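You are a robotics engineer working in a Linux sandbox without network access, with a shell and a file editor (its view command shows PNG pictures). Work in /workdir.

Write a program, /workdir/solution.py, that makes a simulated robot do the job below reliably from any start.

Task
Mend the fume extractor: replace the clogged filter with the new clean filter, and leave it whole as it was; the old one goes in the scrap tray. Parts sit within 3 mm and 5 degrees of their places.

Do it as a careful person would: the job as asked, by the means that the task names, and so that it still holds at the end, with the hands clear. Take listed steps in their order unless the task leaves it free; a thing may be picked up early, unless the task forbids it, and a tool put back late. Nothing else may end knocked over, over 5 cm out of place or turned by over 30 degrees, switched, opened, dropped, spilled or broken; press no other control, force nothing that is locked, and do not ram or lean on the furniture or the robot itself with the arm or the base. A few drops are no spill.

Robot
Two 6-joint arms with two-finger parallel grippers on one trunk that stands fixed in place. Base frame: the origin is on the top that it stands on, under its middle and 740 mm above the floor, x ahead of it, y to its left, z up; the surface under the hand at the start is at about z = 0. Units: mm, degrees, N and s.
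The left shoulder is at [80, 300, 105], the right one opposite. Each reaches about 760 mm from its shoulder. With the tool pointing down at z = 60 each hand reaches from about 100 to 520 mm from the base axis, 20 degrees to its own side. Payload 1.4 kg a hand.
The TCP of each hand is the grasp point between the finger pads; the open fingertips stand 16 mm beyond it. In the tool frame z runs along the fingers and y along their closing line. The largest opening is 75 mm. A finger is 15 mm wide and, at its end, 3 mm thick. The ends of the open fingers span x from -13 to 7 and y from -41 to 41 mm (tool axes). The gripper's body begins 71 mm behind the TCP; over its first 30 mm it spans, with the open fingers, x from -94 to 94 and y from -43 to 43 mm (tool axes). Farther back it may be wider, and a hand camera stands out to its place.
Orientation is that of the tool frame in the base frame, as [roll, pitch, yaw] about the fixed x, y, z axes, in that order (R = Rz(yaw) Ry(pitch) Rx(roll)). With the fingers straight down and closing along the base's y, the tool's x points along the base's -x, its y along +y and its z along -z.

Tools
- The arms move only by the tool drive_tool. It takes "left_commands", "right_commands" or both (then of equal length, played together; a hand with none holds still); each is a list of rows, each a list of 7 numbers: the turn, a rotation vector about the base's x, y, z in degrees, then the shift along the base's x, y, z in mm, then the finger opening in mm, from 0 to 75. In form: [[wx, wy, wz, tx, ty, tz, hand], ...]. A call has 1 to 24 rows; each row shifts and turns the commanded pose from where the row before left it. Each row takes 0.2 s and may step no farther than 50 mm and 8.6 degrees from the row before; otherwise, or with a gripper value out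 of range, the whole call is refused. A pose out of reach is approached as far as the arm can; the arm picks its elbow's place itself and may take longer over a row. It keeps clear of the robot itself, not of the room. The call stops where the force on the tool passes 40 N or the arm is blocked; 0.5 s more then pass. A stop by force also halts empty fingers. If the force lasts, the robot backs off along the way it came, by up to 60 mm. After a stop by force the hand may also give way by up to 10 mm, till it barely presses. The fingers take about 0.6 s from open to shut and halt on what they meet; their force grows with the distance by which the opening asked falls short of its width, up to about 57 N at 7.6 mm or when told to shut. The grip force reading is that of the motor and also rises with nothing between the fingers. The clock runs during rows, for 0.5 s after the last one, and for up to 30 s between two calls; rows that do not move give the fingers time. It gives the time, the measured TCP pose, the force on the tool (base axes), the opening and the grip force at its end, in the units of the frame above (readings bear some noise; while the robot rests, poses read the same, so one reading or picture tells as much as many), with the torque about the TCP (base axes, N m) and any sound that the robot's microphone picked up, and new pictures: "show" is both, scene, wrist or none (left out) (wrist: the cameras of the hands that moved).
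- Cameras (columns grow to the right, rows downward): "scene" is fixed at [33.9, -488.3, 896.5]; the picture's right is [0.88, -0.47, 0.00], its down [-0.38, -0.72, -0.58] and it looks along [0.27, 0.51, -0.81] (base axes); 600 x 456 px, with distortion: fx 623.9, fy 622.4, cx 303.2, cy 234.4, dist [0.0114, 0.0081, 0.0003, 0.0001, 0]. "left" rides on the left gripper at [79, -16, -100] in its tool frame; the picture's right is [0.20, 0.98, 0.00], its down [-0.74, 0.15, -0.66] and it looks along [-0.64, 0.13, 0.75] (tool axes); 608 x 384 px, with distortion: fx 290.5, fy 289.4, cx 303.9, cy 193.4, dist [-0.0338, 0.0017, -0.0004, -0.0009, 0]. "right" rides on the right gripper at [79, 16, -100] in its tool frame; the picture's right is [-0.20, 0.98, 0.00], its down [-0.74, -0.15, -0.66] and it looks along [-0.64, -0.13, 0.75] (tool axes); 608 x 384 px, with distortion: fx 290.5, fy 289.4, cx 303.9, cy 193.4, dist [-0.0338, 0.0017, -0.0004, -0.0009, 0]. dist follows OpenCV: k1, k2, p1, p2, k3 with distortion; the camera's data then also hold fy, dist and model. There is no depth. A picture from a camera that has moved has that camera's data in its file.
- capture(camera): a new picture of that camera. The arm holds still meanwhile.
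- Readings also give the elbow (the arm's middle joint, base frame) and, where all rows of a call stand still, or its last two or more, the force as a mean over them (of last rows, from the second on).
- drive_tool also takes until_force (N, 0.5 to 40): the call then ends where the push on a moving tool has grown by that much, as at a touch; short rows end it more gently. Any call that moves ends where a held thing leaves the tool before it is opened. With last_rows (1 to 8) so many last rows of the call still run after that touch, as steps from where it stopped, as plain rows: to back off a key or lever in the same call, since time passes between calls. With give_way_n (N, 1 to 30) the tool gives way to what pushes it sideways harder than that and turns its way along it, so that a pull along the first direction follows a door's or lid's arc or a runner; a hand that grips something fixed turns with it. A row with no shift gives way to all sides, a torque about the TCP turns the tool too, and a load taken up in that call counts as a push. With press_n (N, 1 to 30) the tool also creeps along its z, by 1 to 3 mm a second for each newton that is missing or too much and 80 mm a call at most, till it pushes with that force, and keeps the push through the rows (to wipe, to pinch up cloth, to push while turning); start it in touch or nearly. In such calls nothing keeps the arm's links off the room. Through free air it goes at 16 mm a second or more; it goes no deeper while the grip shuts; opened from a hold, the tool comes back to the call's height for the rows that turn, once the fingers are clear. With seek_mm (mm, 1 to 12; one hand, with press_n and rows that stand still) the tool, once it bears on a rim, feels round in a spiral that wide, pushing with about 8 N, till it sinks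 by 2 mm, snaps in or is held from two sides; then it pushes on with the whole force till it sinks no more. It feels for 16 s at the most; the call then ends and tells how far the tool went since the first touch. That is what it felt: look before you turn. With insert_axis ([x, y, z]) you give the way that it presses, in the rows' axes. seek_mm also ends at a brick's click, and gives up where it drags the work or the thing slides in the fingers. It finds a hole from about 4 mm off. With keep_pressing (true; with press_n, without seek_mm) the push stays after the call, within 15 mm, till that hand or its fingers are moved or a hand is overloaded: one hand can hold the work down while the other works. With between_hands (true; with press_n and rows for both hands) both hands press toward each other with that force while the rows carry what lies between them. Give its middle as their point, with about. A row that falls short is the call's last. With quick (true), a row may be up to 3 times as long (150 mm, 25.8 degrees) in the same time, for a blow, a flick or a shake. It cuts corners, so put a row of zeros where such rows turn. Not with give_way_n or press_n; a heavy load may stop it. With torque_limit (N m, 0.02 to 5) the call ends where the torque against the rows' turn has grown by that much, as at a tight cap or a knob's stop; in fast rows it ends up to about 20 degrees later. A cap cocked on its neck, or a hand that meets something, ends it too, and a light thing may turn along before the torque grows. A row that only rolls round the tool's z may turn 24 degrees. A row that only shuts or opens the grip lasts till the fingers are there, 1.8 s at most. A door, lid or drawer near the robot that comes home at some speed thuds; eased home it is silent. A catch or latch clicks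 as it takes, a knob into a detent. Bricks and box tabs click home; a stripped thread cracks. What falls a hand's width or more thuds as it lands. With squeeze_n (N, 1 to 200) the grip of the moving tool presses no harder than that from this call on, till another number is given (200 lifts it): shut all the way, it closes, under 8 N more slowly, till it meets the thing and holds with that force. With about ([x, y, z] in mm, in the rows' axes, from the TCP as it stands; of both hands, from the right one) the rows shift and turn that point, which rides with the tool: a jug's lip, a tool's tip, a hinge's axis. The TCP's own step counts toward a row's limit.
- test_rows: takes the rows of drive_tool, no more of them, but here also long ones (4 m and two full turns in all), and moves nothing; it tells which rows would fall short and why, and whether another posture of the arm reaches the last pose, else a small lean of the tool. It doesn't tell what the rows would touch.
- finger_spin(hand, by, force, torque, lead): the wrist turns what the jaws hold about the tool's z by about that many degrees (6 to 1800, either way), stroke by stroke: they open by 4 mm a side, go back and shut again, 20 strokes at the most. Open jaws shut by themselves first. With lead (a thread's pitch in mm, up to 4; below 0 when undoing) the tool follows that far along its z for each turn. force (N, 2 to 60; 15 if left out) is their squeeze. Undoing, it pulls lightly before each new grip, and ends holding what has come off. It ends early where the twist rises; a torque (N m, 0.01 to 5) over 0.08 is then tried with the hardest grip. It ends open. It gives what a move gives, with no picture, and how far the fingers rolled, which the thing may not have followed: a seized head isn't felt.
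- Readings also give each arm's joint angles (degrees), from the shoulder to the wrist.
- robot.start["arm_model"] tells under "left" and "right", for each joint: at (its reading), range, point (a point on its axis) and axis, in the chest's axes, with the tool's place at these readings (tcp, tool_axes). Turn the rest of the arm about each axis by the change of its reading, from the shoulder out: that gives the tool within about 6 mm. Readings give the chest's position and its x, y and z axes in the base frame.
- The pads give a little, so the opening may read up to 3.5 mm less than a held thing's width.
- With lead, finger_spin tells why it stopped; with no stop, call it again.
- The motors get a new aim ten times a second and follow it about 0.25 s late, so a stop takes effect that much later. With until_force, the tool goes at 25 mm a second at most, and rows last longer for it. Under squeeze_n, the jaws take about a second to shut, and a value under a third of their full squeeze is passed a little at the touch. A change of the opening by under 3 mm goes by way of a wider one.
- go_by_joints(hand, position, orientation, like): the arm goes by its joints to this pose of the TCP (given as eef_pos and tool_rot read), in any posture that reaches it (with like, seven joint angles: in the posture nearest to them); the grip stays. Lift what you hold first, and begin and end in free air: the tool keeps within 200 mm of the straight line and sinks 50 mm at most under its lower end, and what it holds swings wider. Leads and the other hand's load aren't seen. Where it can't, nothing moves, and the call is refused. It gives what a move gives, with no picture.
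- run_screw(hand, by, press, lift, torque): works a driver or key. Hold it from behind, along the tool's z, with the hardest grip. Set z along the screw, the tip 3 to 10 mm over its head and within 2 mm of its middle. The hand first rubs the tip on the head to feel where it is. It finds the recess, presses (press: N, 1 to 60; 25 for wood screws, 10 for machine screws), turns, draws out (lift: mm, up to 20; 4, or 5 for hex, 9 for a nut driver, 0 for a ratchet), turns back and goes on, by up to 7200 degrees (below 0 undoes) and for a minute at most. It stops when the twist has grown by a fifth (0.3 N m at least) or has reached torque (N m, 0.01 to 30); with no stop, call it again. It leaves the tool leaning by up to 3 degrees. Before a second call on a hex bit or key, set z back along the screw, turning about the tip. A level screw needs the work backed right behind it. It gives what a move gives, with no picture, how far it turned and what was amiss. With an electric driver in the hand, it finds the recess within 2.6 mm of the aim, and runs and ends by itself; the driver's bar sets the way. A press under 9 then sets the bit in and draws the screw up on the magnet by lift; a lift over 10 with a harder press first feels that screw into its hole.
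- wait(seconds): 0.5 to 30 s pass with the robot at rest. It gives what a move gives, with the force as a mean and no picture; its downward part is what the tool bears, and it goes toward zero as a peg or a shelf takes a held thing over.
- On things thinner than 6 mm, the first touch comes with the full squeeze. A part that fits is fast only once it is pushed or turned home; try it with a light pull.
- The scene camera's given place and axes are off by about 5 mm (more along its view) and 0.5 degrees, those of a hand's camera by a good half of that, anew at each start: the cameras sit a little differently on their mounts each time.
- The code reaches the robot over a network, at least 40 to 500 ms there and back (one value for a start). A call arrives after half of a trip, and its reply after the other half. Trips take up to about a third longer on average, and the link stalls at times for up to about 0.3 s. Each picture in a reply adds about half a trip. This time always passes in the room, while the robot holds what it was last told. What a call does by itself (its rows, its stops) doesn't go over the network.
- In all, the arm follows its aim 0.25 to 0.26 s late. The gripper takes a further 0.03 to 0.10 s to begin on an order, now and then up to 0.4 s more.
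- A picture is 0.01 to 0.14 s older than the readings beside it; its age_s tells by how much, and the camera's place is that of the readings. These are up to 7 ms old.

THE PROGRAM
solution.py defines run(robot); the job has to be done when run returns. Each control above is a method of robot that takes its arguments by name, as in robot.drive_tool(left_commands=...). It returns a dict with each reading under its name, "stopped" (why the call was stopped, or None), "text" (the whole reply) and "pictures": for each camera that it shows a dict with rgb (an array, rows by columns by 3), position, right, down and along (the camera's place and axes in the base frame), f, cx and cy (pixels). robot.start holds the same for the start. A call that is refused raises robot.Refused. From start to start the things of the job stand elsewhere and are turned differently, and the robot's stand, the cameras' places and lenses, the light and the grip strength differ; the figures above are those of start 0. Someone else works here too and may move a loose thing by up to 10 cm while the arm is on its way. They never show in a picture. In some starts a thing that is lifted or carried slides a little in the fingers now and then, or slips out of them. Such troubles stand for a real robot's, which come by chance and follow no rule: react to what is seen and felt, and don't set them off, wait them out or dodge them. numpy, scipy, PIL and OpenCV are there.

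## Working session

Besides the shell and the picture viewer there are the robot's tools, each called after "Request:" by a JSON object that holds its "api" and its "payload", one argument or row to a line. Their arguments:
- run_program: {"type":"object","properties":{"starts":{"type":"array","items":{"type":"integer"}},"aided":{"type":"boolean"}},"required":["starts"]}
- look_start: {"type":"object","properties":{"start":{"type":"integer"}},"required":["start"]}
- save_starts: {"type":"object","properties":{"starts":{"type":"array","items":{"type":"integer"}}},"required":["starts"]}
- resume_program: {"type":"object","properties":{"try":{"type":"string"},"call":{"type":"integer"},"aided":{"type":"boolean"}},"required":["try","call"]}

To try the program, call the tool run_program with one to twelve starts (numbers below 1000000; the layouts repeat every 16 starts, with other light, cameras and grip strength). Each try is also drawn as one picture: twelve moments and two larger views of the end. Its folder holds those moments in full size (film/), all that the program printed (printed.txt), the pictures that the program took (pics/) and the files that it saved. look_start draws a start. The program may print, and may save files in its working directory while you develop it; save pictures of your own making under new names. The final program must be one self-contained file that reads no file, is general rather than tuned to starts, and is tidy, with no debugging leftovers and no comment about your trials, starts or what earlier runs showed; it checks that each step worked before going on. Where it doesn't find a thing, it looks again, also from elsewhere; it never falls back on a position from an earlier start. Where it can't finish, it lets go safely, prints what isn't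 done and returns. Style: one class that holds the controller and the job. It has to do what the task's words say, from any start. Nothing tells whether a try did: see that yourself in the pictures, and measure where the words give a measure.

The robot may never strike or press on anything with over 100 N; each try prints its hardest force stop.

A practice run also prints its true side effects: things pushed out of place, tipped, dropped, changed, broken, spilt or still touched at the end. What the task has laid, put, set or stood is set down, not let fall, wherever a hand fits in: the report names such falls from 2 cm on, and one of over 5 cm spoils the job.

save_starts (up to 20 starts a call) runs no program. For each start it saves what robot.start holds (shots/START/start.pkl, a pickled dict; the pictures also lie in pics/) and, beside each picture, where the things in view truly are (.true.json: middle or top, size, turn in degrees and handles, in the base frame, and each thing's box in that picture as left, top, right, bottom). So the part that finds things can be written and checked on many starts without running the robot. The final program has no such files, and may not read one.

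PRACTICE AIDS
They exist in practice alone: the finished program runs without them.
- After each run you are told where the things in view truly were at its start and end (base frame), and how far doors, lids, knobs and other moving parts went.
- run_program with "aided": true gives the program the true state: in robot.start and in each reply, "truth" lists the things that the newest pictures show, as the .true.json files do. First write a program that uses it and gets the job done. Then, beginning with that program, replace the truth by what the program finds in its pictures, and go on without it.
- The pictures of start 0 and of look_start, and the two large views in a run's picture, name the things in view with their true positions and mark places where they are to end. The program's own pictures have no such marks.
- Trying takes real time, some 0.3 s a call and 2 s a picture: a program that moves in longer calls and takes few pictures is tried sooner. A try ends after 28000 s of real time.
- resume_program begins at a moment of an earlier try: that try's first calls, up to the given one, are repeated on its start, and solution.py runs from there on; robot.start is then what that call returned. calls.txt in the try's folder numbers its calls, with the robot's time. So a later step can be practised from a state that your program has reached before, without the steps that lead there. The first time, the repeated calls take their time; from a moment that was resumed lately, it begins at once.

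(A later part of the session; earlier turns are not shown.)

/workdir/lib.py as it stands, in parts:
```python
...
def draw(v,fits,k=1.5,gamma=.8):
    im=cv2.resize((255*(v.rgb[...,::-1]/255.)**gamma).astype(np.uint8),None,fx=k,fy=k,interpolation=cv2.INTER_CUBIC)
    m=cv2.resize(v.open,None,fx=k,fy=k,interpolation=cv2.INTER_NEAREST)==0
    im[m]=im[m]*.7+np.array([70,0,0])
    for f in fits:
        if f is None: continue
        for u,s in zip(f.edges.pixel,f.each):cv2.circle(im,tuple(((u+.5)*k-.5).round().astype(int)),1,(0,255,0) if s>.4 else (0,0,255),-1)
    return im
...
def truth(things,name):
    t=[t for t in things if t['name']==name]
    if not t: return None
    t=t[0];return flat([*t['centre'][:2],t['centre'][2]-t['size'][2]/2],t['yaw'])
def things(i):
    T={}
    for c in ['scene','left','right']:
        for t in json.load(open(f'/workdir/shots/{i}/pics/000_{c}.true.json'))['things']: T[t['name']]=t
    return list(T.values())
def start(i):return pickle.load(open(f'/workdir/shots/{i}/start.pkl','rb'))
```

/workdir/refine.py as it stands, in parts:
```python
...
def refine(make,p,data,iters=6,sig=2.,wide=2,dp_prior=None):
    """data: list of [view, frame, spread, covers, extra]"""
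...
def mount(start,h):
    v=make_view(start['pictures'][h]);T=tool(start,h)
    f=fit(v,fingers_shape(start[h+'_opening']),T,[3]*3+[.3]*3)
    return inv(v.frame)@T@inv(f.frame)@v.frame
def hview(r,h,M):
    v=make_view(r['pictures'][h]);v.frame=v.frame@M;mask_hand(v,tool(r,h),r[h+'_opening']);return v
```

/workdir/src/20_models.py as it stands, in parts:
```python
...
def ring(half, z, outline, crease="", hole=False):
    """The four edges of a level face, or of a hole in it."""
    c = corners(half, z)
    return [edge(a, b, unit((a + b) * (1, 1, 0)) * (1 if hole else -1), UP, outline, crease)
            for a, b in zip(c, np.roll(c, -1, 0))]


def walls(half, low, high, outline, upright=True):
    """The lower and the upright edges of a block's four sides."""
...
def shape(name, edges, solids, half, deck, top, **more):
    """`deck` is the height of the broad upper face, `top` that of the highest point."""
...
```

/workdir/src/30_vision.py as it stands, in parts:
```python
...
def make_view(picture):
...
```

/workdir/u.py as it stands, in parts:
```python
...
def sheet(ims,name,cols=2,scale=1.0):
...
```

View /workdir/start0/pics/000_scene.png

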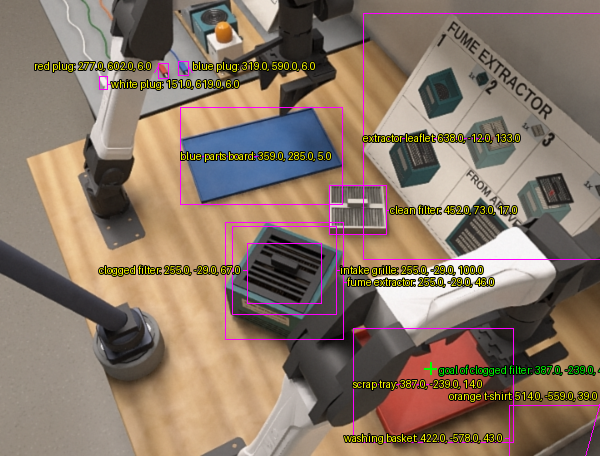

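```bash
cd /workdir && ls v runs/002_start0 runs/003_start2 && cat t10.py t11.py t9.py && cat shots/3/pics/000_scene.true.json | head -120
```

```text
runs/002_start0:
calls.txt
film
film.png
log.pkl
pics
printed.txt
solution.py

runs/003_start2:
calls.txt
film
film.png
log.pkl
pics
printed.txt
solution.py

v:
a.png
b.png
c.png
leaf.png
sc0.png
sc1.png
sc2.png
sc3.png
z.png
from refine import *
P=[0,8,-8,16,-16,24,-24]
for i in range(16):
    s=start(i);T=things(i);H=truth(T,'fume extractor');F=truth(T,'clean filter');Y=truth(T,'scrap tray')@pose([0,0,4]);out=''
    for h in('left','right'):
        arm=SimpleNamespace(chain=make_chain(s,h),offset=np.zeros(6));t=time.time()
        def room(frames,turns):
            G=np.array([[grip_on(CLEAN,t,p) for t in turns] for p in P])
            return np.min([joint_room(arm,f@G) for f in frames],0).max(1)
        a=room([H@pose([0,0,50]),H@pose([0,0,100])],(0,180))
        b=room([F],(0,180)) if h=='left' else room([Y],(0,90,180,270))
        out+=' %s H%s %s%s'%(h[0],a.round().astype(int).clip(-9,99),'F' if h=='left' else 'T',b.round().astype(int).clip(-9,99)[[0,3,4]])
    print('%2d'%i,out)
print(time.time()-t)
LL=pickle.load(open('runs/003_start2/log.pkl','rb'));L={l[0]:l[4] for l in LL}
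M=mount(start(2),'left');S=[8,8,8,3,3,3]
D=[[hview(L[n],'left',M),truth(L[n]['truth'],nm),S,[],None] for n,nm in [(n,'clean filter') for n in['flook','fh','fdown','fshut','flift','fcarry','oup','oup2','oopen']]+[(n,'clogged filter') for n in['oup','oup2','olook']]]
def mk_f(p,_):
    e=ring(50,20,ANY,'light')+ring(46.1,20,'light','light',hole=True)+walls(50,p['z0'],20,ANY,upright=False)+ring((p['hl'],p['hw']),p['hz'],'light','light')
    e+=strip(-46,-20,0,10,20,'light','light')+strip(20,46,0,10,20,'light','light')
    return shape('f',e,[block(50,0,20),block((p['hl'],p['hw']),20,p['hz'])],50,20,34)
p,F=refine(mk_f,dict(z0=0,hl=18,hw=5,hz=34),D,iters=4)
from refine import *
# colour statistics of the things in the scene pictures
for i in range(16):
    s=start(i);T=things(i);v=make_view(s['pictures']['scene'])
    def col(P):
        u=project(v,np.array(P,float));c=sample(v.image,u);return np.median(c,0)
    g=np.array([(x,y,0) for x in range(110,470,10) for y in range(-400,400,10)])
    H=truth(T,'fume extractor');F=truth(T,'clean filter');Y=truth(T,'scrap tray');B=truth(T,'blue parts board')
    w=col(g);sq=lambda h,z:np.array([(x,y,z) for x in np.linspace(-h,h,9) for y in np.linspace(-h,h,9)])
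    rg=lambda h,z:np.array([p for p in sq(h,z) if max(abs(p[0]),abs(p[1]))>h-1e-6])
    o=lambda c:'[%5.2f %5.2f %5.2f]'%tuple(c)
    print('%2d'%i,'wood',o(w),'rim',o(col(apply(H,rg(64,92)))-w),'gr',o(col(apply(H,rg(54,96)))-w),'cl',o(col(apply(F,sq(40,20)))-w),'tray',o(col(apply(Y,sq(50,4)))-w),'board',o(col(apply(B,rg(75,5)))-w))
from refine import *
from kin import Kin
LL=pickle.load(open('runs/003_start2/log.pkl','rb'));L={l[0]:l[4] for l in LL}
st=pickle.load(open('shots/2/start.pkl','rb'));M=mount(st,'left')
S=[8,8,8,3,3,3]
O=flat([200,-11,0],-129)
for tag,_,_,_,r in LL[1:]:
    v=hview(r,'left',M);s=tag.ljust(14);T=tool(r)
    if norm(T[:2,3]-O[:2,3])<30:
        cov=[];f=None
        if tag[0] in 'lhdwg':
            f=fit(v,GRILLE,truth(r['truth'],'intake grille'),S);cov=[(GRILLE,f.frame)]
        if tag in('olift2','olift3'):f=fit(v,CLOGGED,truth(r['truth'],'clogged filter'),S);cov=[(CLOGGED,f.frame)]
        if tag[0]=='f' and tag not in('fopen','fup'):f=fit(v,CLEAN,truth(r['truth'],'clean filter'),S);cov=[(CLEAN,f.frame)]
        h=fit(v,HOUSING,O,S,cov);s+=str(change_between(HOUSING,O,h.frame))+' %.2f %d'%(h.support,h.points)
        if tag in('olook','oh140','oh110','odown','oshut','olift'):f=fit(v,CLOGGED,h.frame@pose([0,0,50]),[2,2,5,1,1,1],[(HOUSING,h.frame)])
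        if f: s+='  rel %s %s %.2f'%((inv(h.frame)@f.frame)[:3,3],rotvec(inv(h.frame)@f.frame),f.support)
        if f and r['left_opening']<15: s+='  inhand %s %s'%((inv(T)@f.frame)[:3,3],rotvec(inv(T)@f.frame@pose(axes=rot([0,180,0]))))
    else:
        nm='intake grille' if tag[0]=='g' else 'clean filter' if tag[0]=='f' else 'clogged filter';th=globals()[NAMES[nm]];t=truth(r['truth'],nm)
        if t is None: continue
        f=fit(v,th,t,S);s+=str(change_between(th,t,f.frame))+' %.2f %d'%(f.support,f.points)
        if r['left_opening']<15: s+='  inhand %s %s'%((inv(T)@f.frame)[:3,3],rotvec(inv(T)@f.frame@pose(axes=rot([0,180,0]))))
    print(s)
{"time_s": 0.0, "things": [{"name": "fume extractor", "centre": [271.0, -9.0, 46.0], "size": [136.0, 136.0, 92.0], "yaw": -84.0, "tilt": 0, "foot_top_z": [0.0, 92.0], "box": [267, 238, 331, 280]}, {"name": "clean filter", "centre": [230.0, 347.0, 22.0], "size": [100.0, 100.0, 34.0], "yaw": -88.0, "tilt": 0, "foot_top_z": [5.0, 39.0], "box": [212, 311, 271, 347]}, {"name": "intake grille", "centre": [271.0, -9.0, 100.0], "size": [120.0, 120.0, 28.0], "yaw": -84.0, "tilt": 0, "foot_top_z": [86.0, 114.0], "box": [292, 232, 327, 254]}, {"name": "clogged filter", "centre": [271.0, -9.0, 67.0], "size": [100.0, 100.0, 34.0], "yaw": -84.0, "tilt": 0, "foot_top_z": [50.0, 84.0], "box": [299, 244, 314, 250]}, {"name": "blue parts board", "centre": [302.0, 350.0, 5.0], "size": [170.0, 280.0, 9.0], "yaw": -88.0, "tilt": 0, "foot_top_z": [0.0, 9.0], "box": [147, 297, 284, 359]}, {"name": "scrap tray", "centre": [303.0, -239.0, 14.0], "size": [170.0, 200.0, 28.0], "yaw": -70.0, "tilt": 0, "foot_top_z": [0.0, 28.0], "box": [296, 224, 360, 255]}, {"name": "orange t-shirt", "centre": [464.0, -509.0, 39.0], "corners": [[368.0, -507.0, 36.0],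 [475.0, -633.0, 7.0], [579.0, -539.0, 7.0], [413.0, -423.0, 64.0]], "top_z": 107.0, "own_corners": [[440.0, -449.0, 5.0], [487.0, -500.0, 5.0], [454.0, -617.0, 5.0], [425.0, -534.0, 5.0]], "lies_open": 0.17, "neck": [443.0, -525.0, 81.0], "box": [305, 181, 346, 205]}, {"name": "washing basket", "centre": [372.0, -528.0, 43.0], "size": [300.0, 440.0, 85.0], "yaw": -90.0, "tilt": 0, "foot_top_z": [0.0, 85.0], "box": [280, 173, 416, 235]}, {"name": "green t-shirt", "centre": [257.0, -538.0, 39.0], "corners": [[157.0, -474.0, 12.0], [219.0, -623.0, 14.0], [366.0, -606.0, 8.0], [285.0, -438.0, 10.0]], "top_z": 132.0, "own_corners": [[338.0, -543.0, 6.0], [262.0, -561.0, 5.0], [241.0, -440.0, 5.0], [318.0, -611.0, 7.0]], "lies_open": 0.17, "neck": [165.0, -485.0, 6.0], "box": [349, 182, 386, 211]}, {"name": "extractor leaflet", "centre": [586.0, 15.0, 133.0], "size": [420.0, 193.0, 265.0], "yaw": -89.0, "tilt": 0, "foot_top_z": [0.0, 265.0], "box": [133, 152, 263, 289]}, {"name": "blue plug", "centre": [269.0, 640.0, 6.0], "size": [12.0, 12.0, 48.0], "yaw": 90.0, "tilt": 90, "foot_top_z": [0.0, 12.0], "box": [134, 386, 152, 401]}, {"name": "red plug", "centre": [227.0, 652.0, 6.0], "size": [12.0, 12.0, 48.0], "yaw": 90.0, "tilt": 90, "foot_top_z": [0.0, 12.0], "box": [146, 396, 164, 411]}, {"name": "grey parts board", "centre": [340.0, 312.0, -283.0], "size": [260.0, 290.0, 14.0], "yaw": -90.0, "tilt": 0, "foot_top_z": [-290.0, -276.0], "box": [244, 422, 268, 452]}, {"name": "control board", "centre": [255.0, 292.0, -267.0], "size": [116.0, 66.0, 22.0], "yaw": -90.0, "tilt": 0, "foot_top_z": [-278.0, -256.0], "box": [245, 421, 257, 431]}, {"name": "green plug", "centre": [143.0, 645.0, 6.0], "size": [12.0, 12.0, 48.0], "yaw": 90.0, "tilt": 90, "foot_top_z": [0.0, 12.0], "box":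 [182, 407, 201, 423]}]}
```

View /workdir/v/sc0.png

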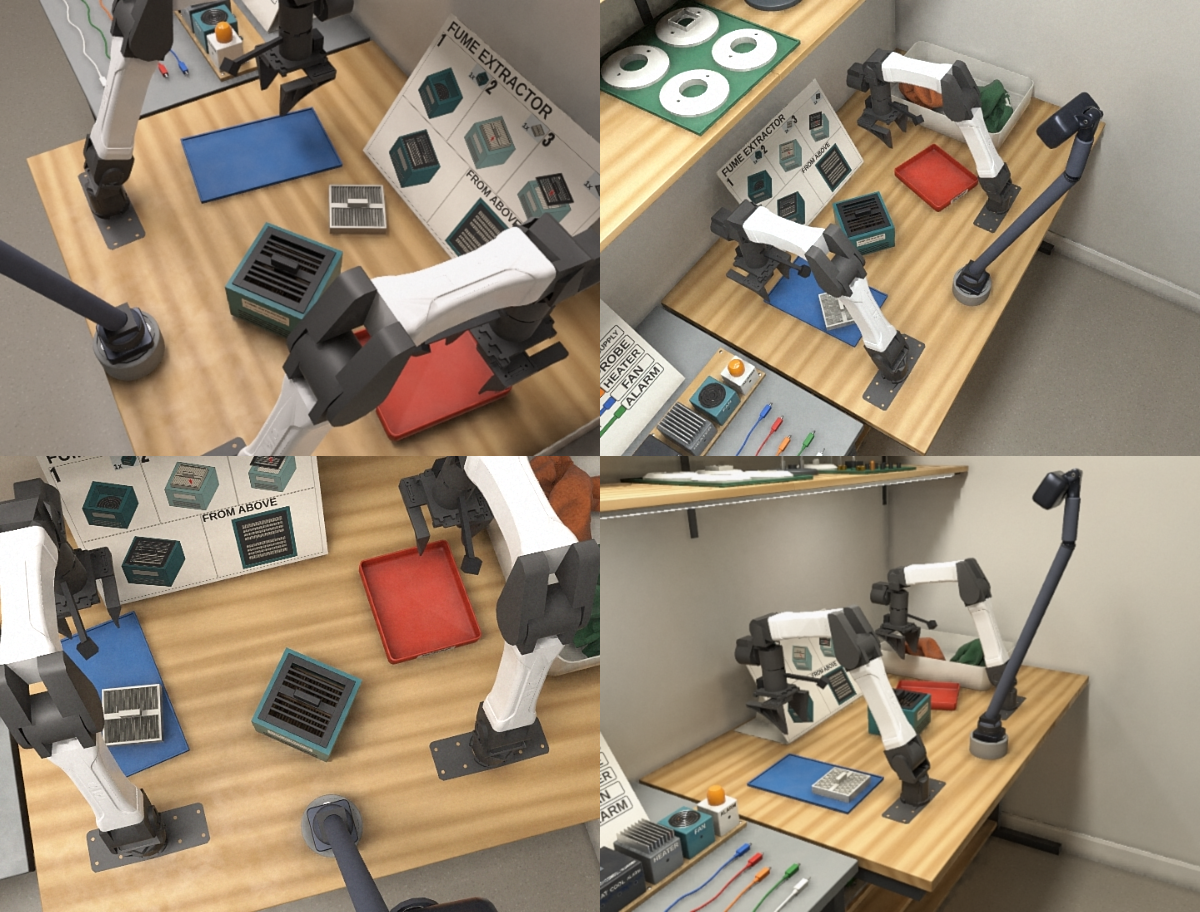

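View /workdir/v/sc1.png

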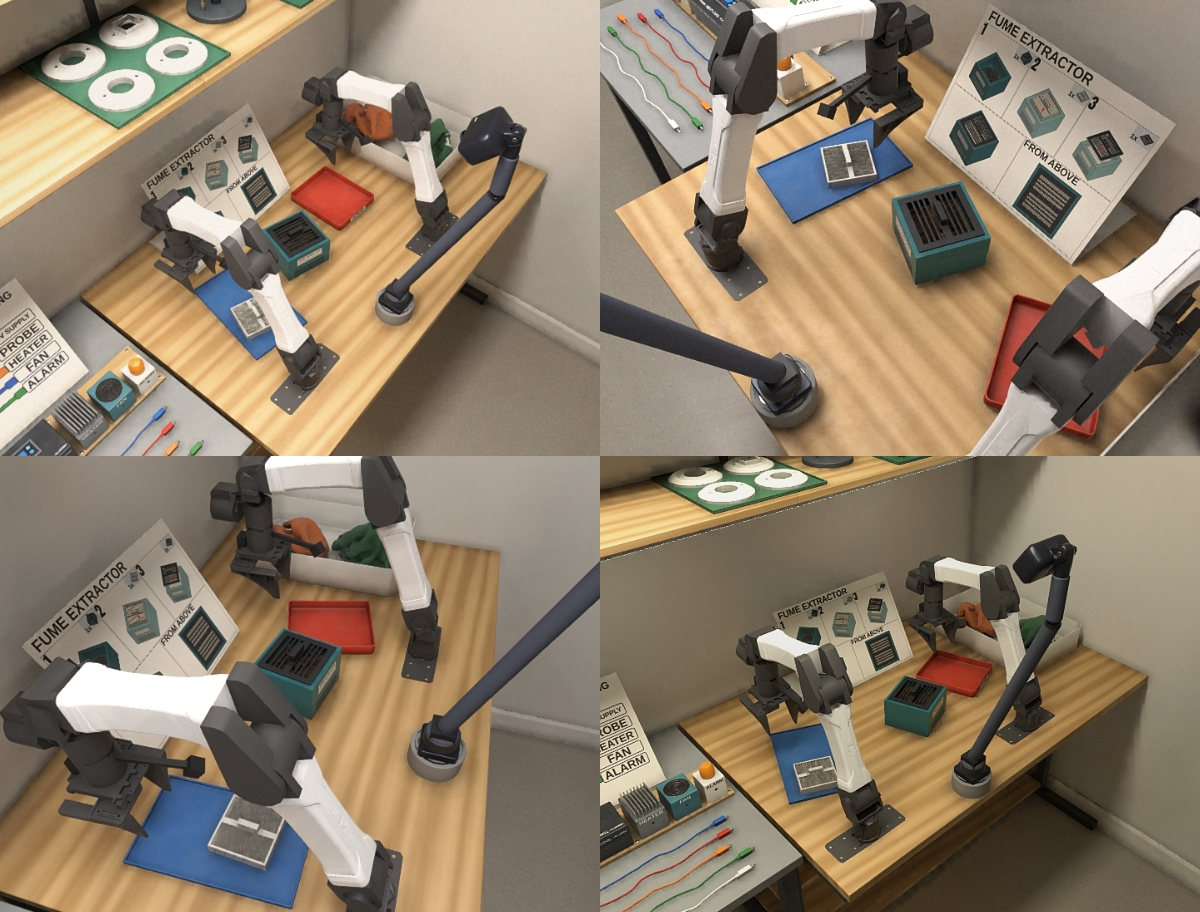

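View /workdir/v/sc2.png

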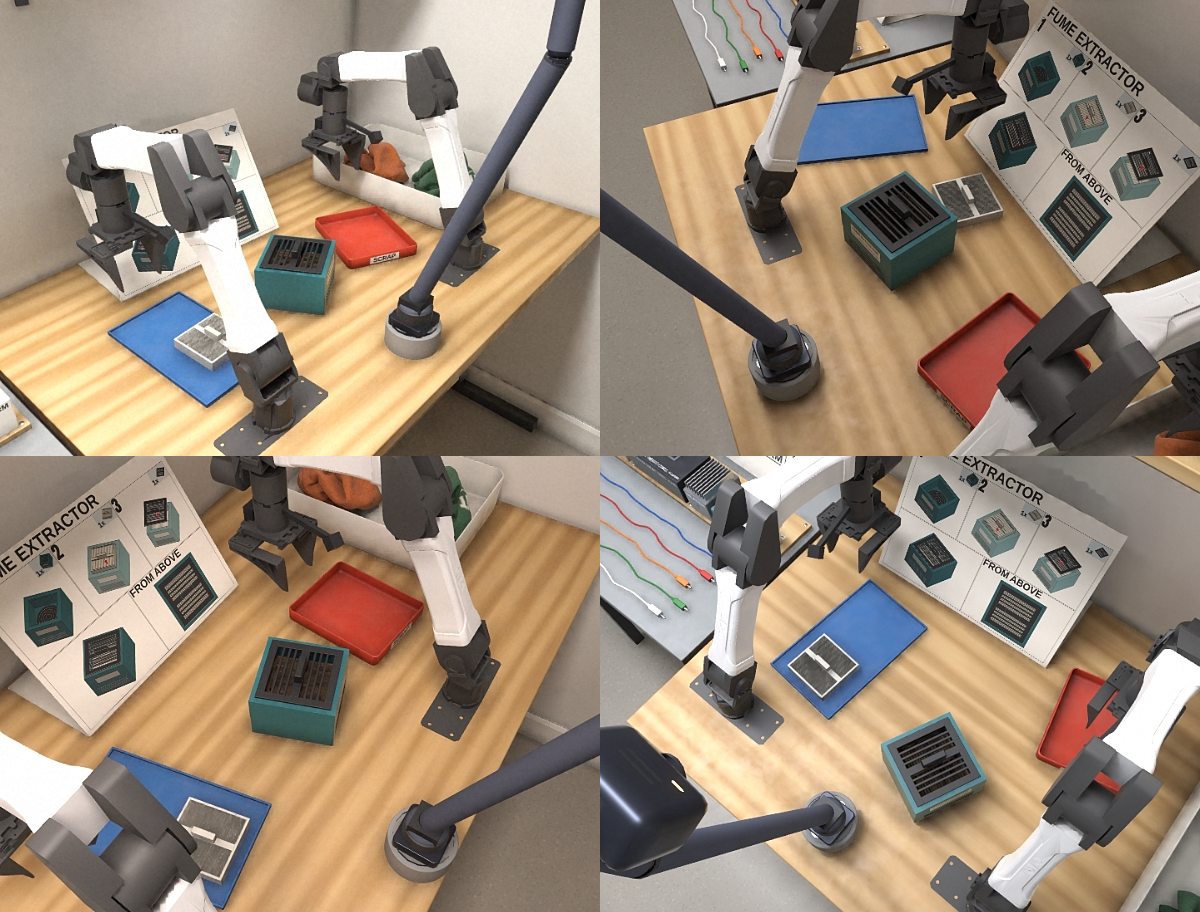

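View /workdir/v/sc3.png

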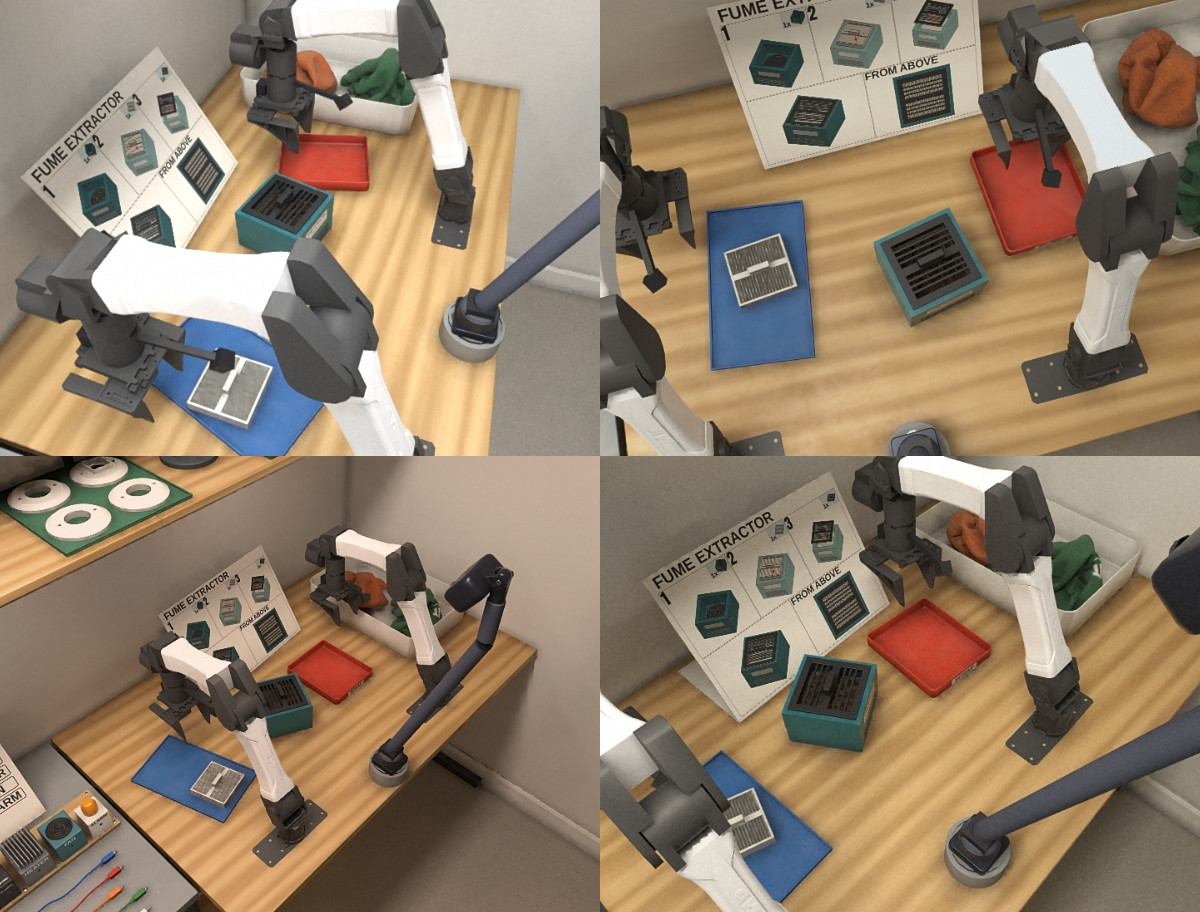

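View /workdir/v/leaf.png

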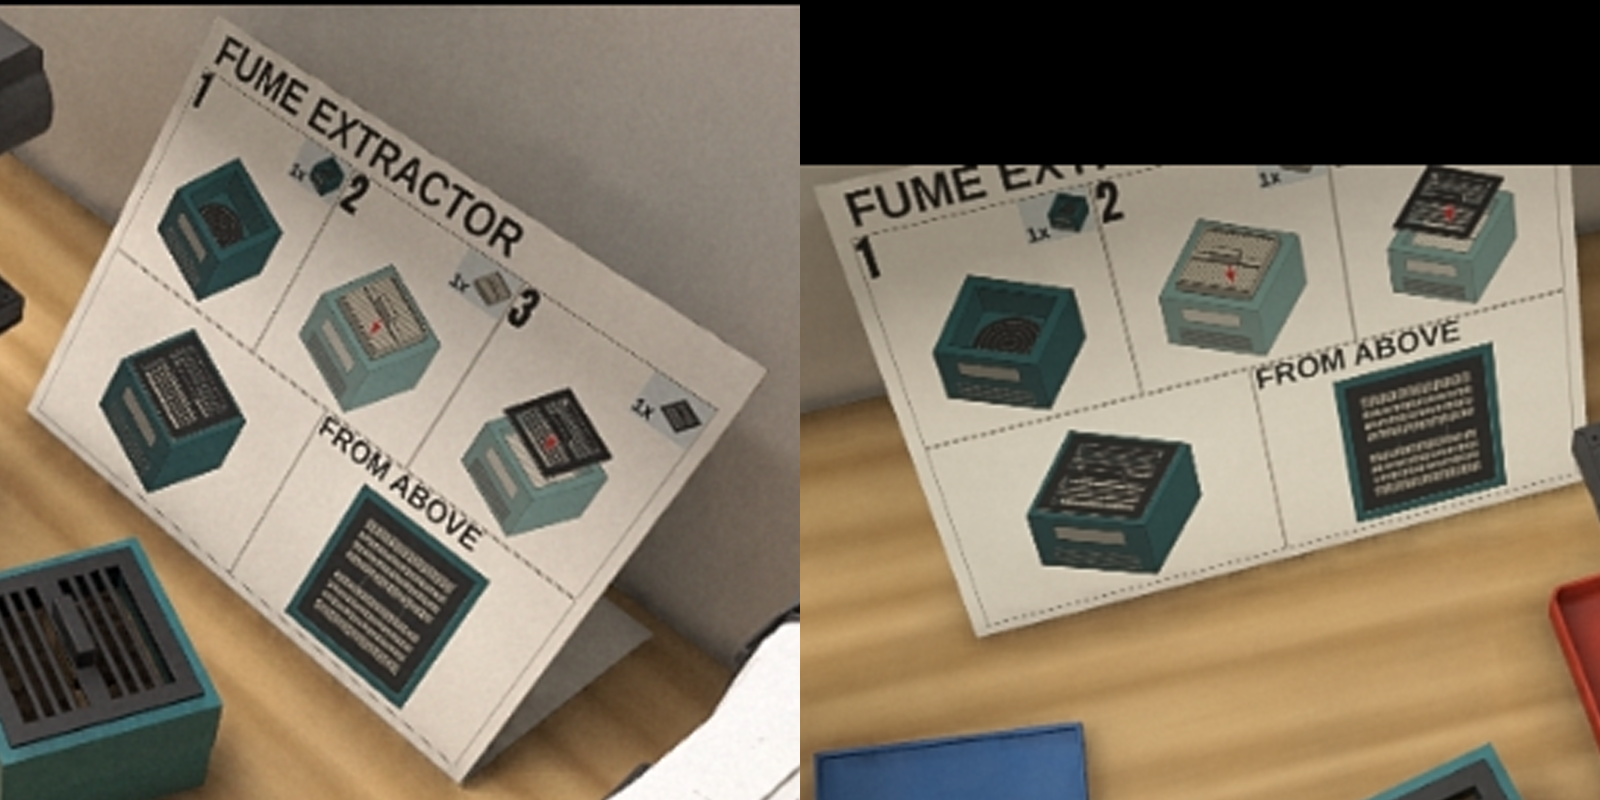

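```bash
cd /workdir && cat > t12.py <<'E'
from refine import *
LL=pickle.load(open('runs/003_start2/log.pkl','rb'));L={l[0]:l[4] for l in LL}
print([l[0] for l in LL])
ims=[start(2)['pictures']['left']['rgb'][...,::-1]]+[L[n]['pictures']['left']['rgb'][...,::-1] for n in ['look','h150','gdown','glift2','olook','odown','flook','fcarry']]
sheet([np.ascontiguousarray(i) for i in ims],'a',3,0.9)
s=start(2);print(s.keys());print(s['arm_model']['left']);print({k:v for k,v in s['pictures']['left'].items() if k!='rgb'})
print(L['gset']['text'])
E
python t12.py; cat runs/003_start2/printed.txt | cut -c1-200 | tail -45
```

```text
['up', 'look', 'h150', 'd[1, 0, 0]', 'd[1, 0, 0]', 'd[1, 0, 0]', 'd[2, 0, 0]', 'd[-1, 0, 0]', 'd[-1, 0, 0]', 'd[-1, 0, 0]', 'd[-2, 0, 0]', 'd[0, 2, 0]', 'd[0, 2, 0]', 'd[0, -2, 0]', 'd[0, -2, 0]', 'd[0, 0, -3]', 'd[0, 0, -3]', 'd[0, 0, 3]', 'd[0, 0, 3]', 'w[0, 0, 2]', 'w[0, 0, 2]', 'w[0, 0, -2]', 'w[0, 0, -2]', 'gdown', 'gshut', 'glift', 'glift2', 'gcarry', 'glow', 'gset', 'gzero', 'gopen', 'gup', 'gup2', 'olook', 'oh140', 'oh110', 'odown', 'oshut', 'olift', 'olift2', 'olift3', 'ocarry', 'olow', 'oset', 'ozero', 'oopen', 'oup', 'oup2', 'elook', 'eh140', 'eh100', 'eh150', 'flook', 'fh', 'fdown', 'fshut', 'flift', 'fcarry', 'f140', 'f132', 'f120', 'f75', 'fzero', 'fopen', 'fup']
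dict_keys(['stopped', 'text', 'time_s', 'left_eef_pos', 'left_tool_rot', 'left_wrist_force', 'left_ft_torque', 'left_opening', 'left_grasp_force', 'left_joint angles', 'left_elbow', 'right_eef_pos', 'right_tool_rot', 'right_wrist_force', 'right_ft_torque', 'right_opening', 'right_grasp_force', 'right_joint angles', 'right_elbow', 'chest position', 'chest axes', 'pictures', 'arm_model'])
{'at': [0.4, 25.35, 0.0, 74.18, 81.12, 89.78, 0.39], 'range': [[-148.0, 173.0], [-88.0, 118.0], [0.0, 0.0], [2.0, 175.0], [-88.0, 88.0], [2.0, 178.0], [-118.0, 118.0]], 'point': [[60.0, 300.0, -40.9], [80.0, 299.8, 0.0], [80.0, 299.8, 0.0], [193.0, 299.0, 238.6], [444.6, 297.3, 257.2], [483.2, 297.0, 182.8], [443.3, 297.2, 147.9]], 'axis': [[0.0, 0.0, -1.0], [0.0071, 1.0, 0.0], [0.0, 0.0, 0.0], [0.0071, 1.0, 0.0], [0.0071, 1.0, 0.0], [0.9999, -0.0071, -0.0113], [0.0113, 0.0038, 0.9999]], 'slides': [False, False, False, False, False, False, False], 'tcp': [397.8, 296.7, 17.4], 'tool_axes': [[-0.9999, 0.0002, 0.0113], [0.0001, 1.0, -0.0038], [-0.0113, -0.0038, -0.9999]]}
{'position': array([319.7, 280.6, 222.8]), 'right': array([-0.2,  1. , -0. ]), 'down': array([0.7, 0.2, 0.6]), 'along': array([ 0.6,  0.1, -0.8]), 'f': 290.5, 'cx': 303.9, 'cy': 193.4, 'fy': 289.4, 'dist': array([-0.,  0., -0., -0.,  0.]), 'model': 'radial', 'age_s': 0.04}
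time_s: 50.8
left_eef_pos: [410.5, 136.2, 35.2]
left_tool_rot: [-179.6, -4.1, 150.4]
left_wrist_force: [-0.4, 0.0, -0.1]
left_ft_torque: [-0.02, 0.05, 0.03]
left_opening: 10.9
left_grasp_force: 55.7
left_joint angles: [25.5, 42.2, 0.0, 68.1, 73.8, 89.9, -4.1]
left_elbow: [238.0, 215.1, 301.0]
right_eef_pos: [395.4, -296.6, 127.2]
right_tool_rot: [179.7, -1.4, 180.0]
right_wrist_force: [0.5, -0.3, 0.1]
right_ft_torque: [0.0, 0.01, 0.01]
right_opening: 74.9
right_grasp_force: 0.1
right_joint angles: [0.4, 25.6, 0.0, 72.9, 82.9, 89.7, 0.4]
right_elbow: [194.1, -299.2, 343.1]
left joints allow a turn about the tool's z of: [110.0, -120.0]
chest position: [-0.0, 0.0, 105.1]
chest axes: [[1.0, 0.0, 0.0], [0.0, 1.0, 0.0], [0.0, 0.0, 1.0]]
stopped in row 8 (left hand): the force on the tool changed by as much as was asked; the commanded pose now lies on the row's line, as far along as the tool got
w[0, 0, -2] t 33.5 cmd [200. -11. 150.] err [-0.1 -0.1  1.5] [ 0.1 -0.1  0.4] F [0.5, -0.7, 0.8] 40.2 0.0 None []
w[0, 0, -2] t 34.7 cmd [200. -11. 150.] err [ 0.5  0.7 -1.2] [0.4 0.  0.3] F [0.2, -0.9, -0.7] 40.2 0.1 None []
gdown t 36.6 cmd [200. -11. 117.] err [ 0.6 -0.2 -0.5] [0.3 0.  0.1] F [-0.8, -0.8, 0.5] 40.2 0.0 None []
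gshut t 38.7 cmd [200. -11. 117.] err [ 0.1  0.1 -0.1] [0.3 0.1 0.2] F [-0.2, 1.1, 0.2] 11.3 55.4 None []
glift t 40.4 cmd [200. -11. 130.] err [-0.1  0.1 -1.1] [0.3 0.1 0.1] F [0.1, 1.1, -0.2] 11.3 55.4 None []
glift2 t 42.1 cmd [200. -11. 155.] err [-0.1  0.6 -1. ] [0.2 0.1 0.1] F [-0.8, 2.5, -2.4] 11.3 54.3 None []
gcarry t 46.5 cmd [430. 130. 150.] err [ 5.1 -3.1  1.3] [-0.5 -1.  -0.2] F [-1.1, 2.6, -1.4] 10.9 54.4 None []
glow t 48.5 cmd [430. 130.  45.] err [-5.4  1.6  8.3] [0.4 0.8 0. ] F [-2.4, 0.8, 1.5] 10.9 54.8 None []
gset t 50.8 cmd [430. 130.  15.] err [-19.5   6.2  20.2] [1.7 3.8 0.4] F [-0.4, 0.0, -0.1] 10.9 55.7 stopped in row 8 (left hand): the force on the tool changed by as much as was asked; the commanded 
gzero t 52.0 cmd [410.5 136.2  35.2] err [ 1.  -0.5 -0.4] [-0.1 -0.2  0. ] F [-1.3, 1.3, -0.1] 10.9 54.5 None []
gopen t 53.7 cmd [410.5 136.2  35.2] err [ 1.7 -0.9 -0.4] [-0.2 -0.3  0. ] F [-0.2, 0.3, -0.6] 39.8 0.0 None []
gup t 55.2 cmd [430. 130.  70.] err [ 2.3 -0.5 -1.7] [-0.6 -1.  -0.1] F [-2.1, 0.6, -1.1] 39.8 0.2 None []
gup2 t 57.0 cmd [430. 130. 150.] err [ 1.1  0.5 -6.8] [-0.1 -0.1 -0.2] F [0.1, -0.1, -1.9] 39.8 0.2 None []
olook t 61.4 cmd [200. -11. 200.] err [ 2.8  0.1 -4.6] [-0.1  0.7  0.1] F [0.1, -0.9, 0.4] 39.8 0.1 None []
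oh140 t 62.8 cmd [200. -11. 140.] err [ 4.1  0.4 -0.5] [-0.9  0.2 -0.1] F [-0.1, 0.2, 0.9] 39.8 0.1 None []
oh110 t 64.6 cmd [200. -11. 110.] err [ 2.7  0.6 -0.4] [-0.4  0.3 -0.2] F [0.1, -0.9, 0.4] 39.8 0.1 None []
odown t 66.2 cmd [200. -11.  87.] err [ 3.4 -1.9  3.1] [-1.   0.  -0.2] F [-1.0, -0.8, 2.2] 39.8 0.2 None []
oshut t 68.7 cmd [200. -11.  87.] err [ 2.1 -0.1  3.2] [-0.6  0.4  0. ] F [-0.5, 0.2, 2.1] 9.4 54.8 None []
olift t 70.8 cmd [200. -11. 110.] err [ 1.9  0.7 -3.5] [ 0.   0.6 -0.1] F [-0.9, 0.5, -2.1] 9.0 54.8 None []
olift2 t 72.9 cmd [200. -11. 135.] err [ 1.9 -0.5 -2.7] [-0.3  0.5 -0.1] F [0.0, 1.3, -0.9] 9.0 55.2 None []
olift3 t 74.4 cmd [200. -11. 155.] err [ 2.  -1.1 -2.9] [-0.7  0.4 -0.1] F [0.2, 1.5, -1.4] 9.0 54.9 None []
ocarry t 78.1 cmd [170. 150. 150.] err [ 3.9 -2.1 -2.1] [-0.3 -0.4 -0.3] F [0.2, -0.2, -0.3] 9.0 55.1 None []
olow t 80.1 cmd [170. 150.  50.] err [ 2.7 -0.5  1.4] [-0.5 -0.6  0.1] F [0.3, 0.7, -0.9] 9.0 55.0 None []
oset t 81.5 cmd [170. 150.  20.] err [ 2.3 -0.5 26.2] [-0.3 -0.4  0. ] F [-0.2, 0.5, 0.0] 9.0 55.1 stopped in row 4 (left hand): the force on the tool changed by as much as was asked; the commanded po
ozero t 82.8 cmd [172.3 149.5  46.2] err [ 0.5 -0.2 -0.1] [-0.1 -0.1  0. ] F [-0.5, -0.5, -0.7] 9.0 55.1 None []
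oopen t 84.5 cmd [172.3 149.5  46.2] err [5.9 5.5 2.9] [ 1.1 -1.7  1.4] F [2.2, 3.7, 2.7] 39.8 0.0 None []
oup t 86.0 cmd [170. 150.  80.] err [ 1.2  1.9 -1.1] [ 0.3 -0.4  0.3] F [1.3, -0.1, -0.3] 40.2 0.0 None []
oup2 t 87.7 cmd [170. 150. 150.] err [ 1.7  1.3 -3.6] [ 0.2 -0.4 -0.1] F [0.5, 0.6, -0.4] 40.2 0.0 None []
elook t 91.5 cmd [200. -11. 200.] err [ 1.7  0.7 -0.7] [-0.1  0.2  0.1] F [-0.6, 0.7, -0.6] 40.2 0.0 None []
eh140 t 93.0 cmd [200. -11. 140.] err [ 1.5 -0.7  3. ] [-0.6 -0.1 -0.2] F [0.2, 0.6, 0.5] 40.2 0.0 None []
eh100 t 94.5 cmd [200. -11. 100.] err [2.  1.2 0.6] [ 0.1  0.1 -0.1] F [0.4, -0.1, 1.5] 40.2 0.0 None []
eh150 t 96.0 cmd [200. -11. 150.] err [1.4 0.1 0.3] [-0.3 -0.1 -0.2] F [0.1, 2.2, -2.0] 40.2 0.0 None []
flook t 99.3 cmd [267. 283. 150.] err [ 2.4 -0.5 -3.7] [-0.1 -0.1 -0.2] F [0.3, -1.3, -0.6] 40.2 0.0 None []
fh t 101.0 cmd [267. 283.  75.] err [ 0.7  0.8 -0.3] [-0.1 -0.3 -0.2] F [0.2, -0.9, -0.1] 40.2 0.1 None []
fdown t 102.9 cmd [267. 283.  42.] err [1.6 0.4 1.4] [-0.1 -0.3 -0.3] F [-0.1, -0.9, -0.4] 40.2 0.0 None []
fshut t 104.8 cmd [267. 283.  42.] err [1.6 0.4 0.5] [ 0.   0.  -0.3] F [-0.6, -0.1, 2.0] 9.4 54.7 None []
flift t 106.6 cmd [267. 283. 150.] err [ 1.4 -1.3 -2.3] [ 0.2  0.4 -0.3] F [-0.9, 1.1, -1.2] 9.0 55.4 None []
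fcarry t 109.9 cmd [200. -11. 155.] err [-0.3 -1.8 -2.8] [-0.5  0.2  0. ] F [-0.8, 1.4, -1.6] 9.0 54.7 None []
f140 t 111.7 cmd [200. -11. 140.] err [ 0.7 -1.3 -1.9] [-0.1  0.3  0.1] F [-0.2, -1.5, 0.6] 9.0 55.1 None []
f132 t 113.2 cmd [200. -11. 132.] err [ 0.9 -1.1 -0.3] [0.  0.4 0.1] F [0.6, -1.8, 0.4] 9.0 55.2 None []
f120 t 114.9 cmd [200. -11. 120.] err [ 0.8 -0.7 10.8] [-1.2 -0.3  0.1] F [-0.2, -1.8, 6.6] 9.0 54.9 None []
f75 t 116.3 cmd [200. -11.  75.] err [ 0.6  0.3 55.5] [-0.6 -0.7 -0.1] F [-0.6, 1.1, -0.7] 9.0 55.2 stopped in row 3 (left hand): the force on the tool changed by as much as was asked; the commanded p
fzero t 117.6 cmd [200.6 -10.7 130.5] err [ 0.4 -0.4  0.5] [0.2 0.5 0.1] F [-1.4, 1.5, -1.0] 9.0 55.1 None []
fopen t 119.3 cmd [200.6 -10.7 130.5] err [ 0.2 -0.8  0.7] [0.1 0.7 0.1] F [-0.7, 1.1, -0.4] 40.2 0.0 None []
fup t 120.6 cmd [200. -11. 150.] err [ 0.4 -0.9 -0.3] [ 0.4  0.5 -0.1] F [-0.4, 0.1, 0.1] 40.2 0.0 None []
```

View /workdir/v/a.png

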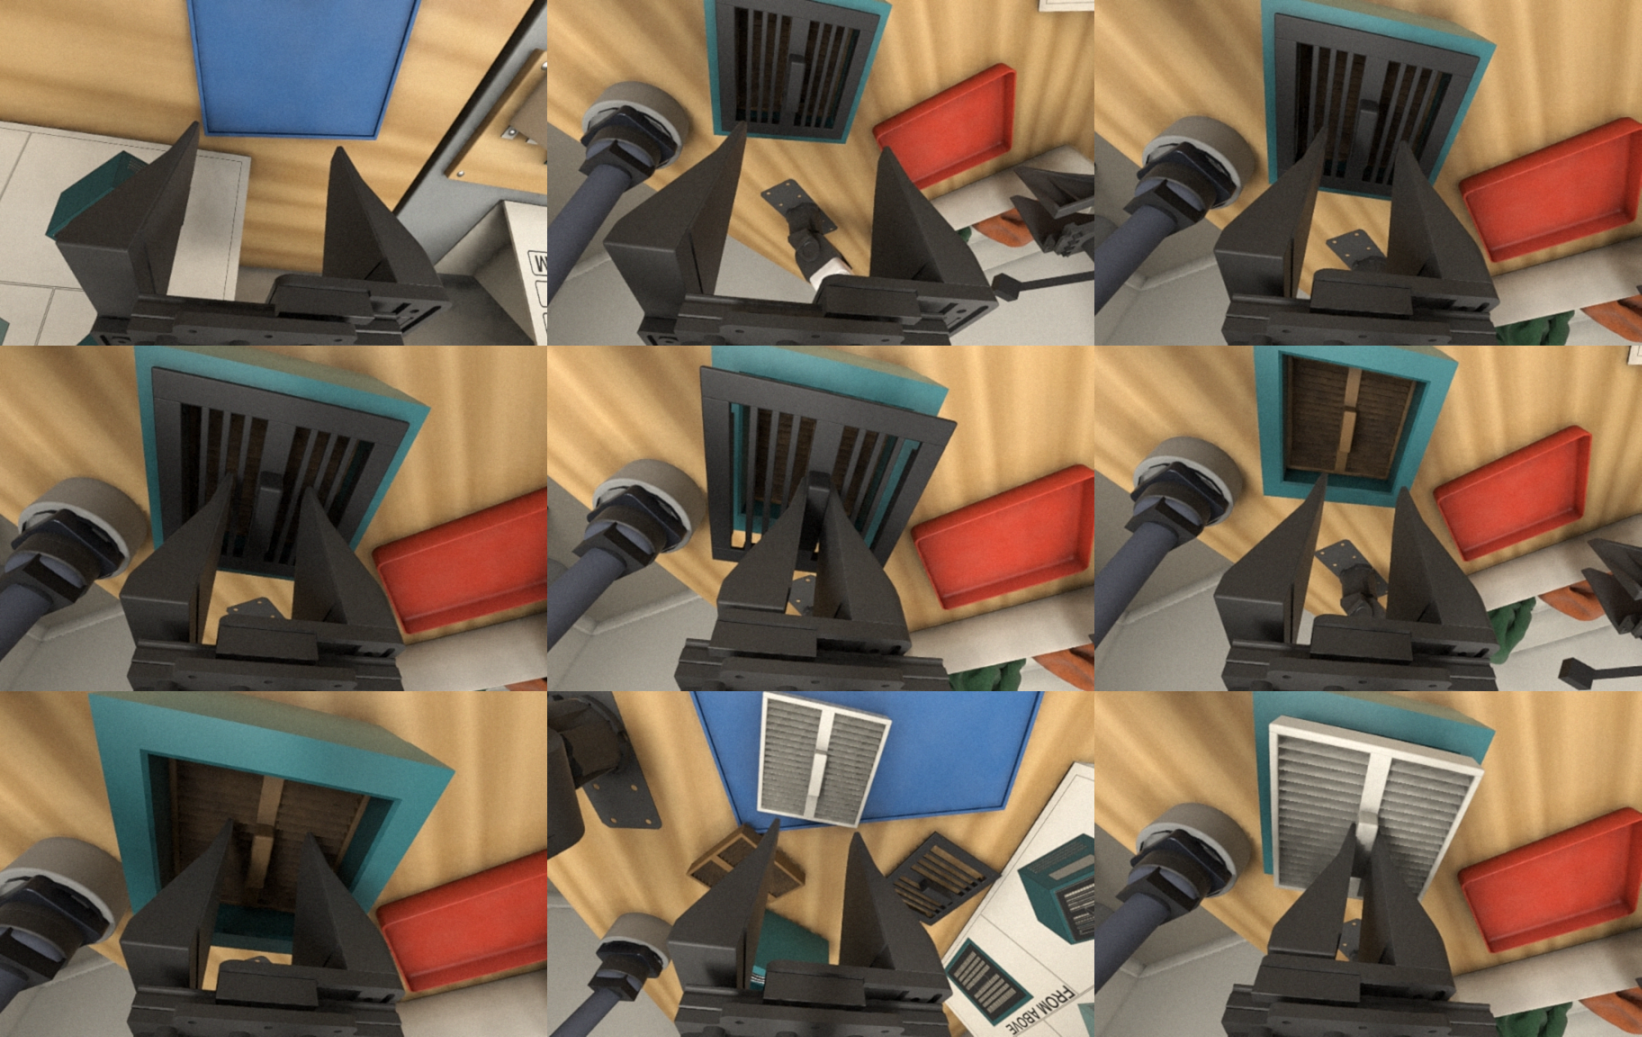

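```bash
cd /workdir && cat > t13.py <<'E'
from refine import *
LL=pickle.load(open('runs/003_start2/log.pkl','rb'));L={l[0]:l[4] for l in LL}
M=mount(start(2),'left')
def tray_e(p,_):
    a,b,c=p['a'],p['b'],16
    e=[]
    for (h,z,o,cr,hole) in [((a,b),p['z'],'unteal','light',False),((a-p['w'],b-p['w']),p['z'],'light','light',True)]:
        e+=ring(h,z,o,cr,hole)
    e+=walls((p['a0'],p['b0']),p['z0'],28,'unteal',upright=False)
    d=np.vstack(e);d=d[(np.abs(d[:,0])<69)|(np.abs(d[:,1])<84)]
    return shape('tray',[d],[[(-85,-100,0),(-82,100,27)],[(82,-100,0),(85,100,27)],[(-85,-100,0),(85,-97,27)],[(-85,97,0),(85,100,27)]],85,28,28)
D=[[hview(L[n],'left',M),truth(L[n]['truth'],'scrap tray'),[10,10,8,3,3,3],[],None] for n in['look','h150','olook','fcarry','elook']]
for i in range(16):
    s=start(i);T=things(i)
    if i in(1,2,4,6,7,8,10,14,15,12):D.append([make_view(s['pictures']['scene']),truth(T,'scrap tray'),[8,8,2,.5,.5,2],[],None])
    if i in(0,1,2,4,5,6,9,11):D.append([hview(s,'right',mount(s,'right')),truth(T,'scrap tray'),[10,10,8,3,3,3],[],None])
p,F=refine(tray_e,dict(a=85,b=100,z=28,w=3,a0=85,b0=100,z0=1),D,iters=4,sig=1)
print([round(f.support,2) if f else None for f in F])
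sheet([draw(D[k][0],[F[k]],1) for k in(0,2,5,6,7,8,9,10,11)],'a',3,.9)
E
python t13.py
```

```text
0 sup 0.585 min 0.41 {'a': 84.75, 'b': 99.68, 'z': 28.13, 'w': 2.66, 'a0': 83.28, 'b0': 98.69, 'z0': 2.02}
1 sup 0.656 min 0.47 {'a': 84.62, 'b': 99.54, 'z': 29.0, 'w': 2.53, 'a0': 85.0, 'b0': 100.0, 'z0': 1.0}
2 sup 0.596 min 0.40 {'a': 84.5, 'b': 99.48, 'z': 28.67, 'w': 2.47, 'a0': 83.8, 'b0': 98.51, 'z0': 1.4}
3 sup 0.656 min 0.47 {'a': 84.56, 'b': 99.47, 'z': 29.0, 'w': 2.45, 'a0': 85.0, 'b0': 100.0, 'z0': 1.0}
sd {'a': 0.21, 'b': 0.21, 'z': 0.87, 'w': 0.07, 'a0': 1.0, 'b0': 1.0, 'z0': 1.0}
[np.float64(0.62), np.float64(0.73), np.float64(0.68), np.float64(0.73), np.float64(0.68), np.float64(0.68), np.float64(0.48), np.float64(0.88), np.float64(0.71), np.float64(0.85), np.float64(0.47), np.float64(0.57), np.float64(0.57), np.float64(0.54), np.float64(0.94), np.float64(0.61), np.float64(0.57), np.float64(0.77), np.float64(0.64), np.float64(0.72), np.float64(0.56), np.float64(0.55), np.float64(0.55)]
```

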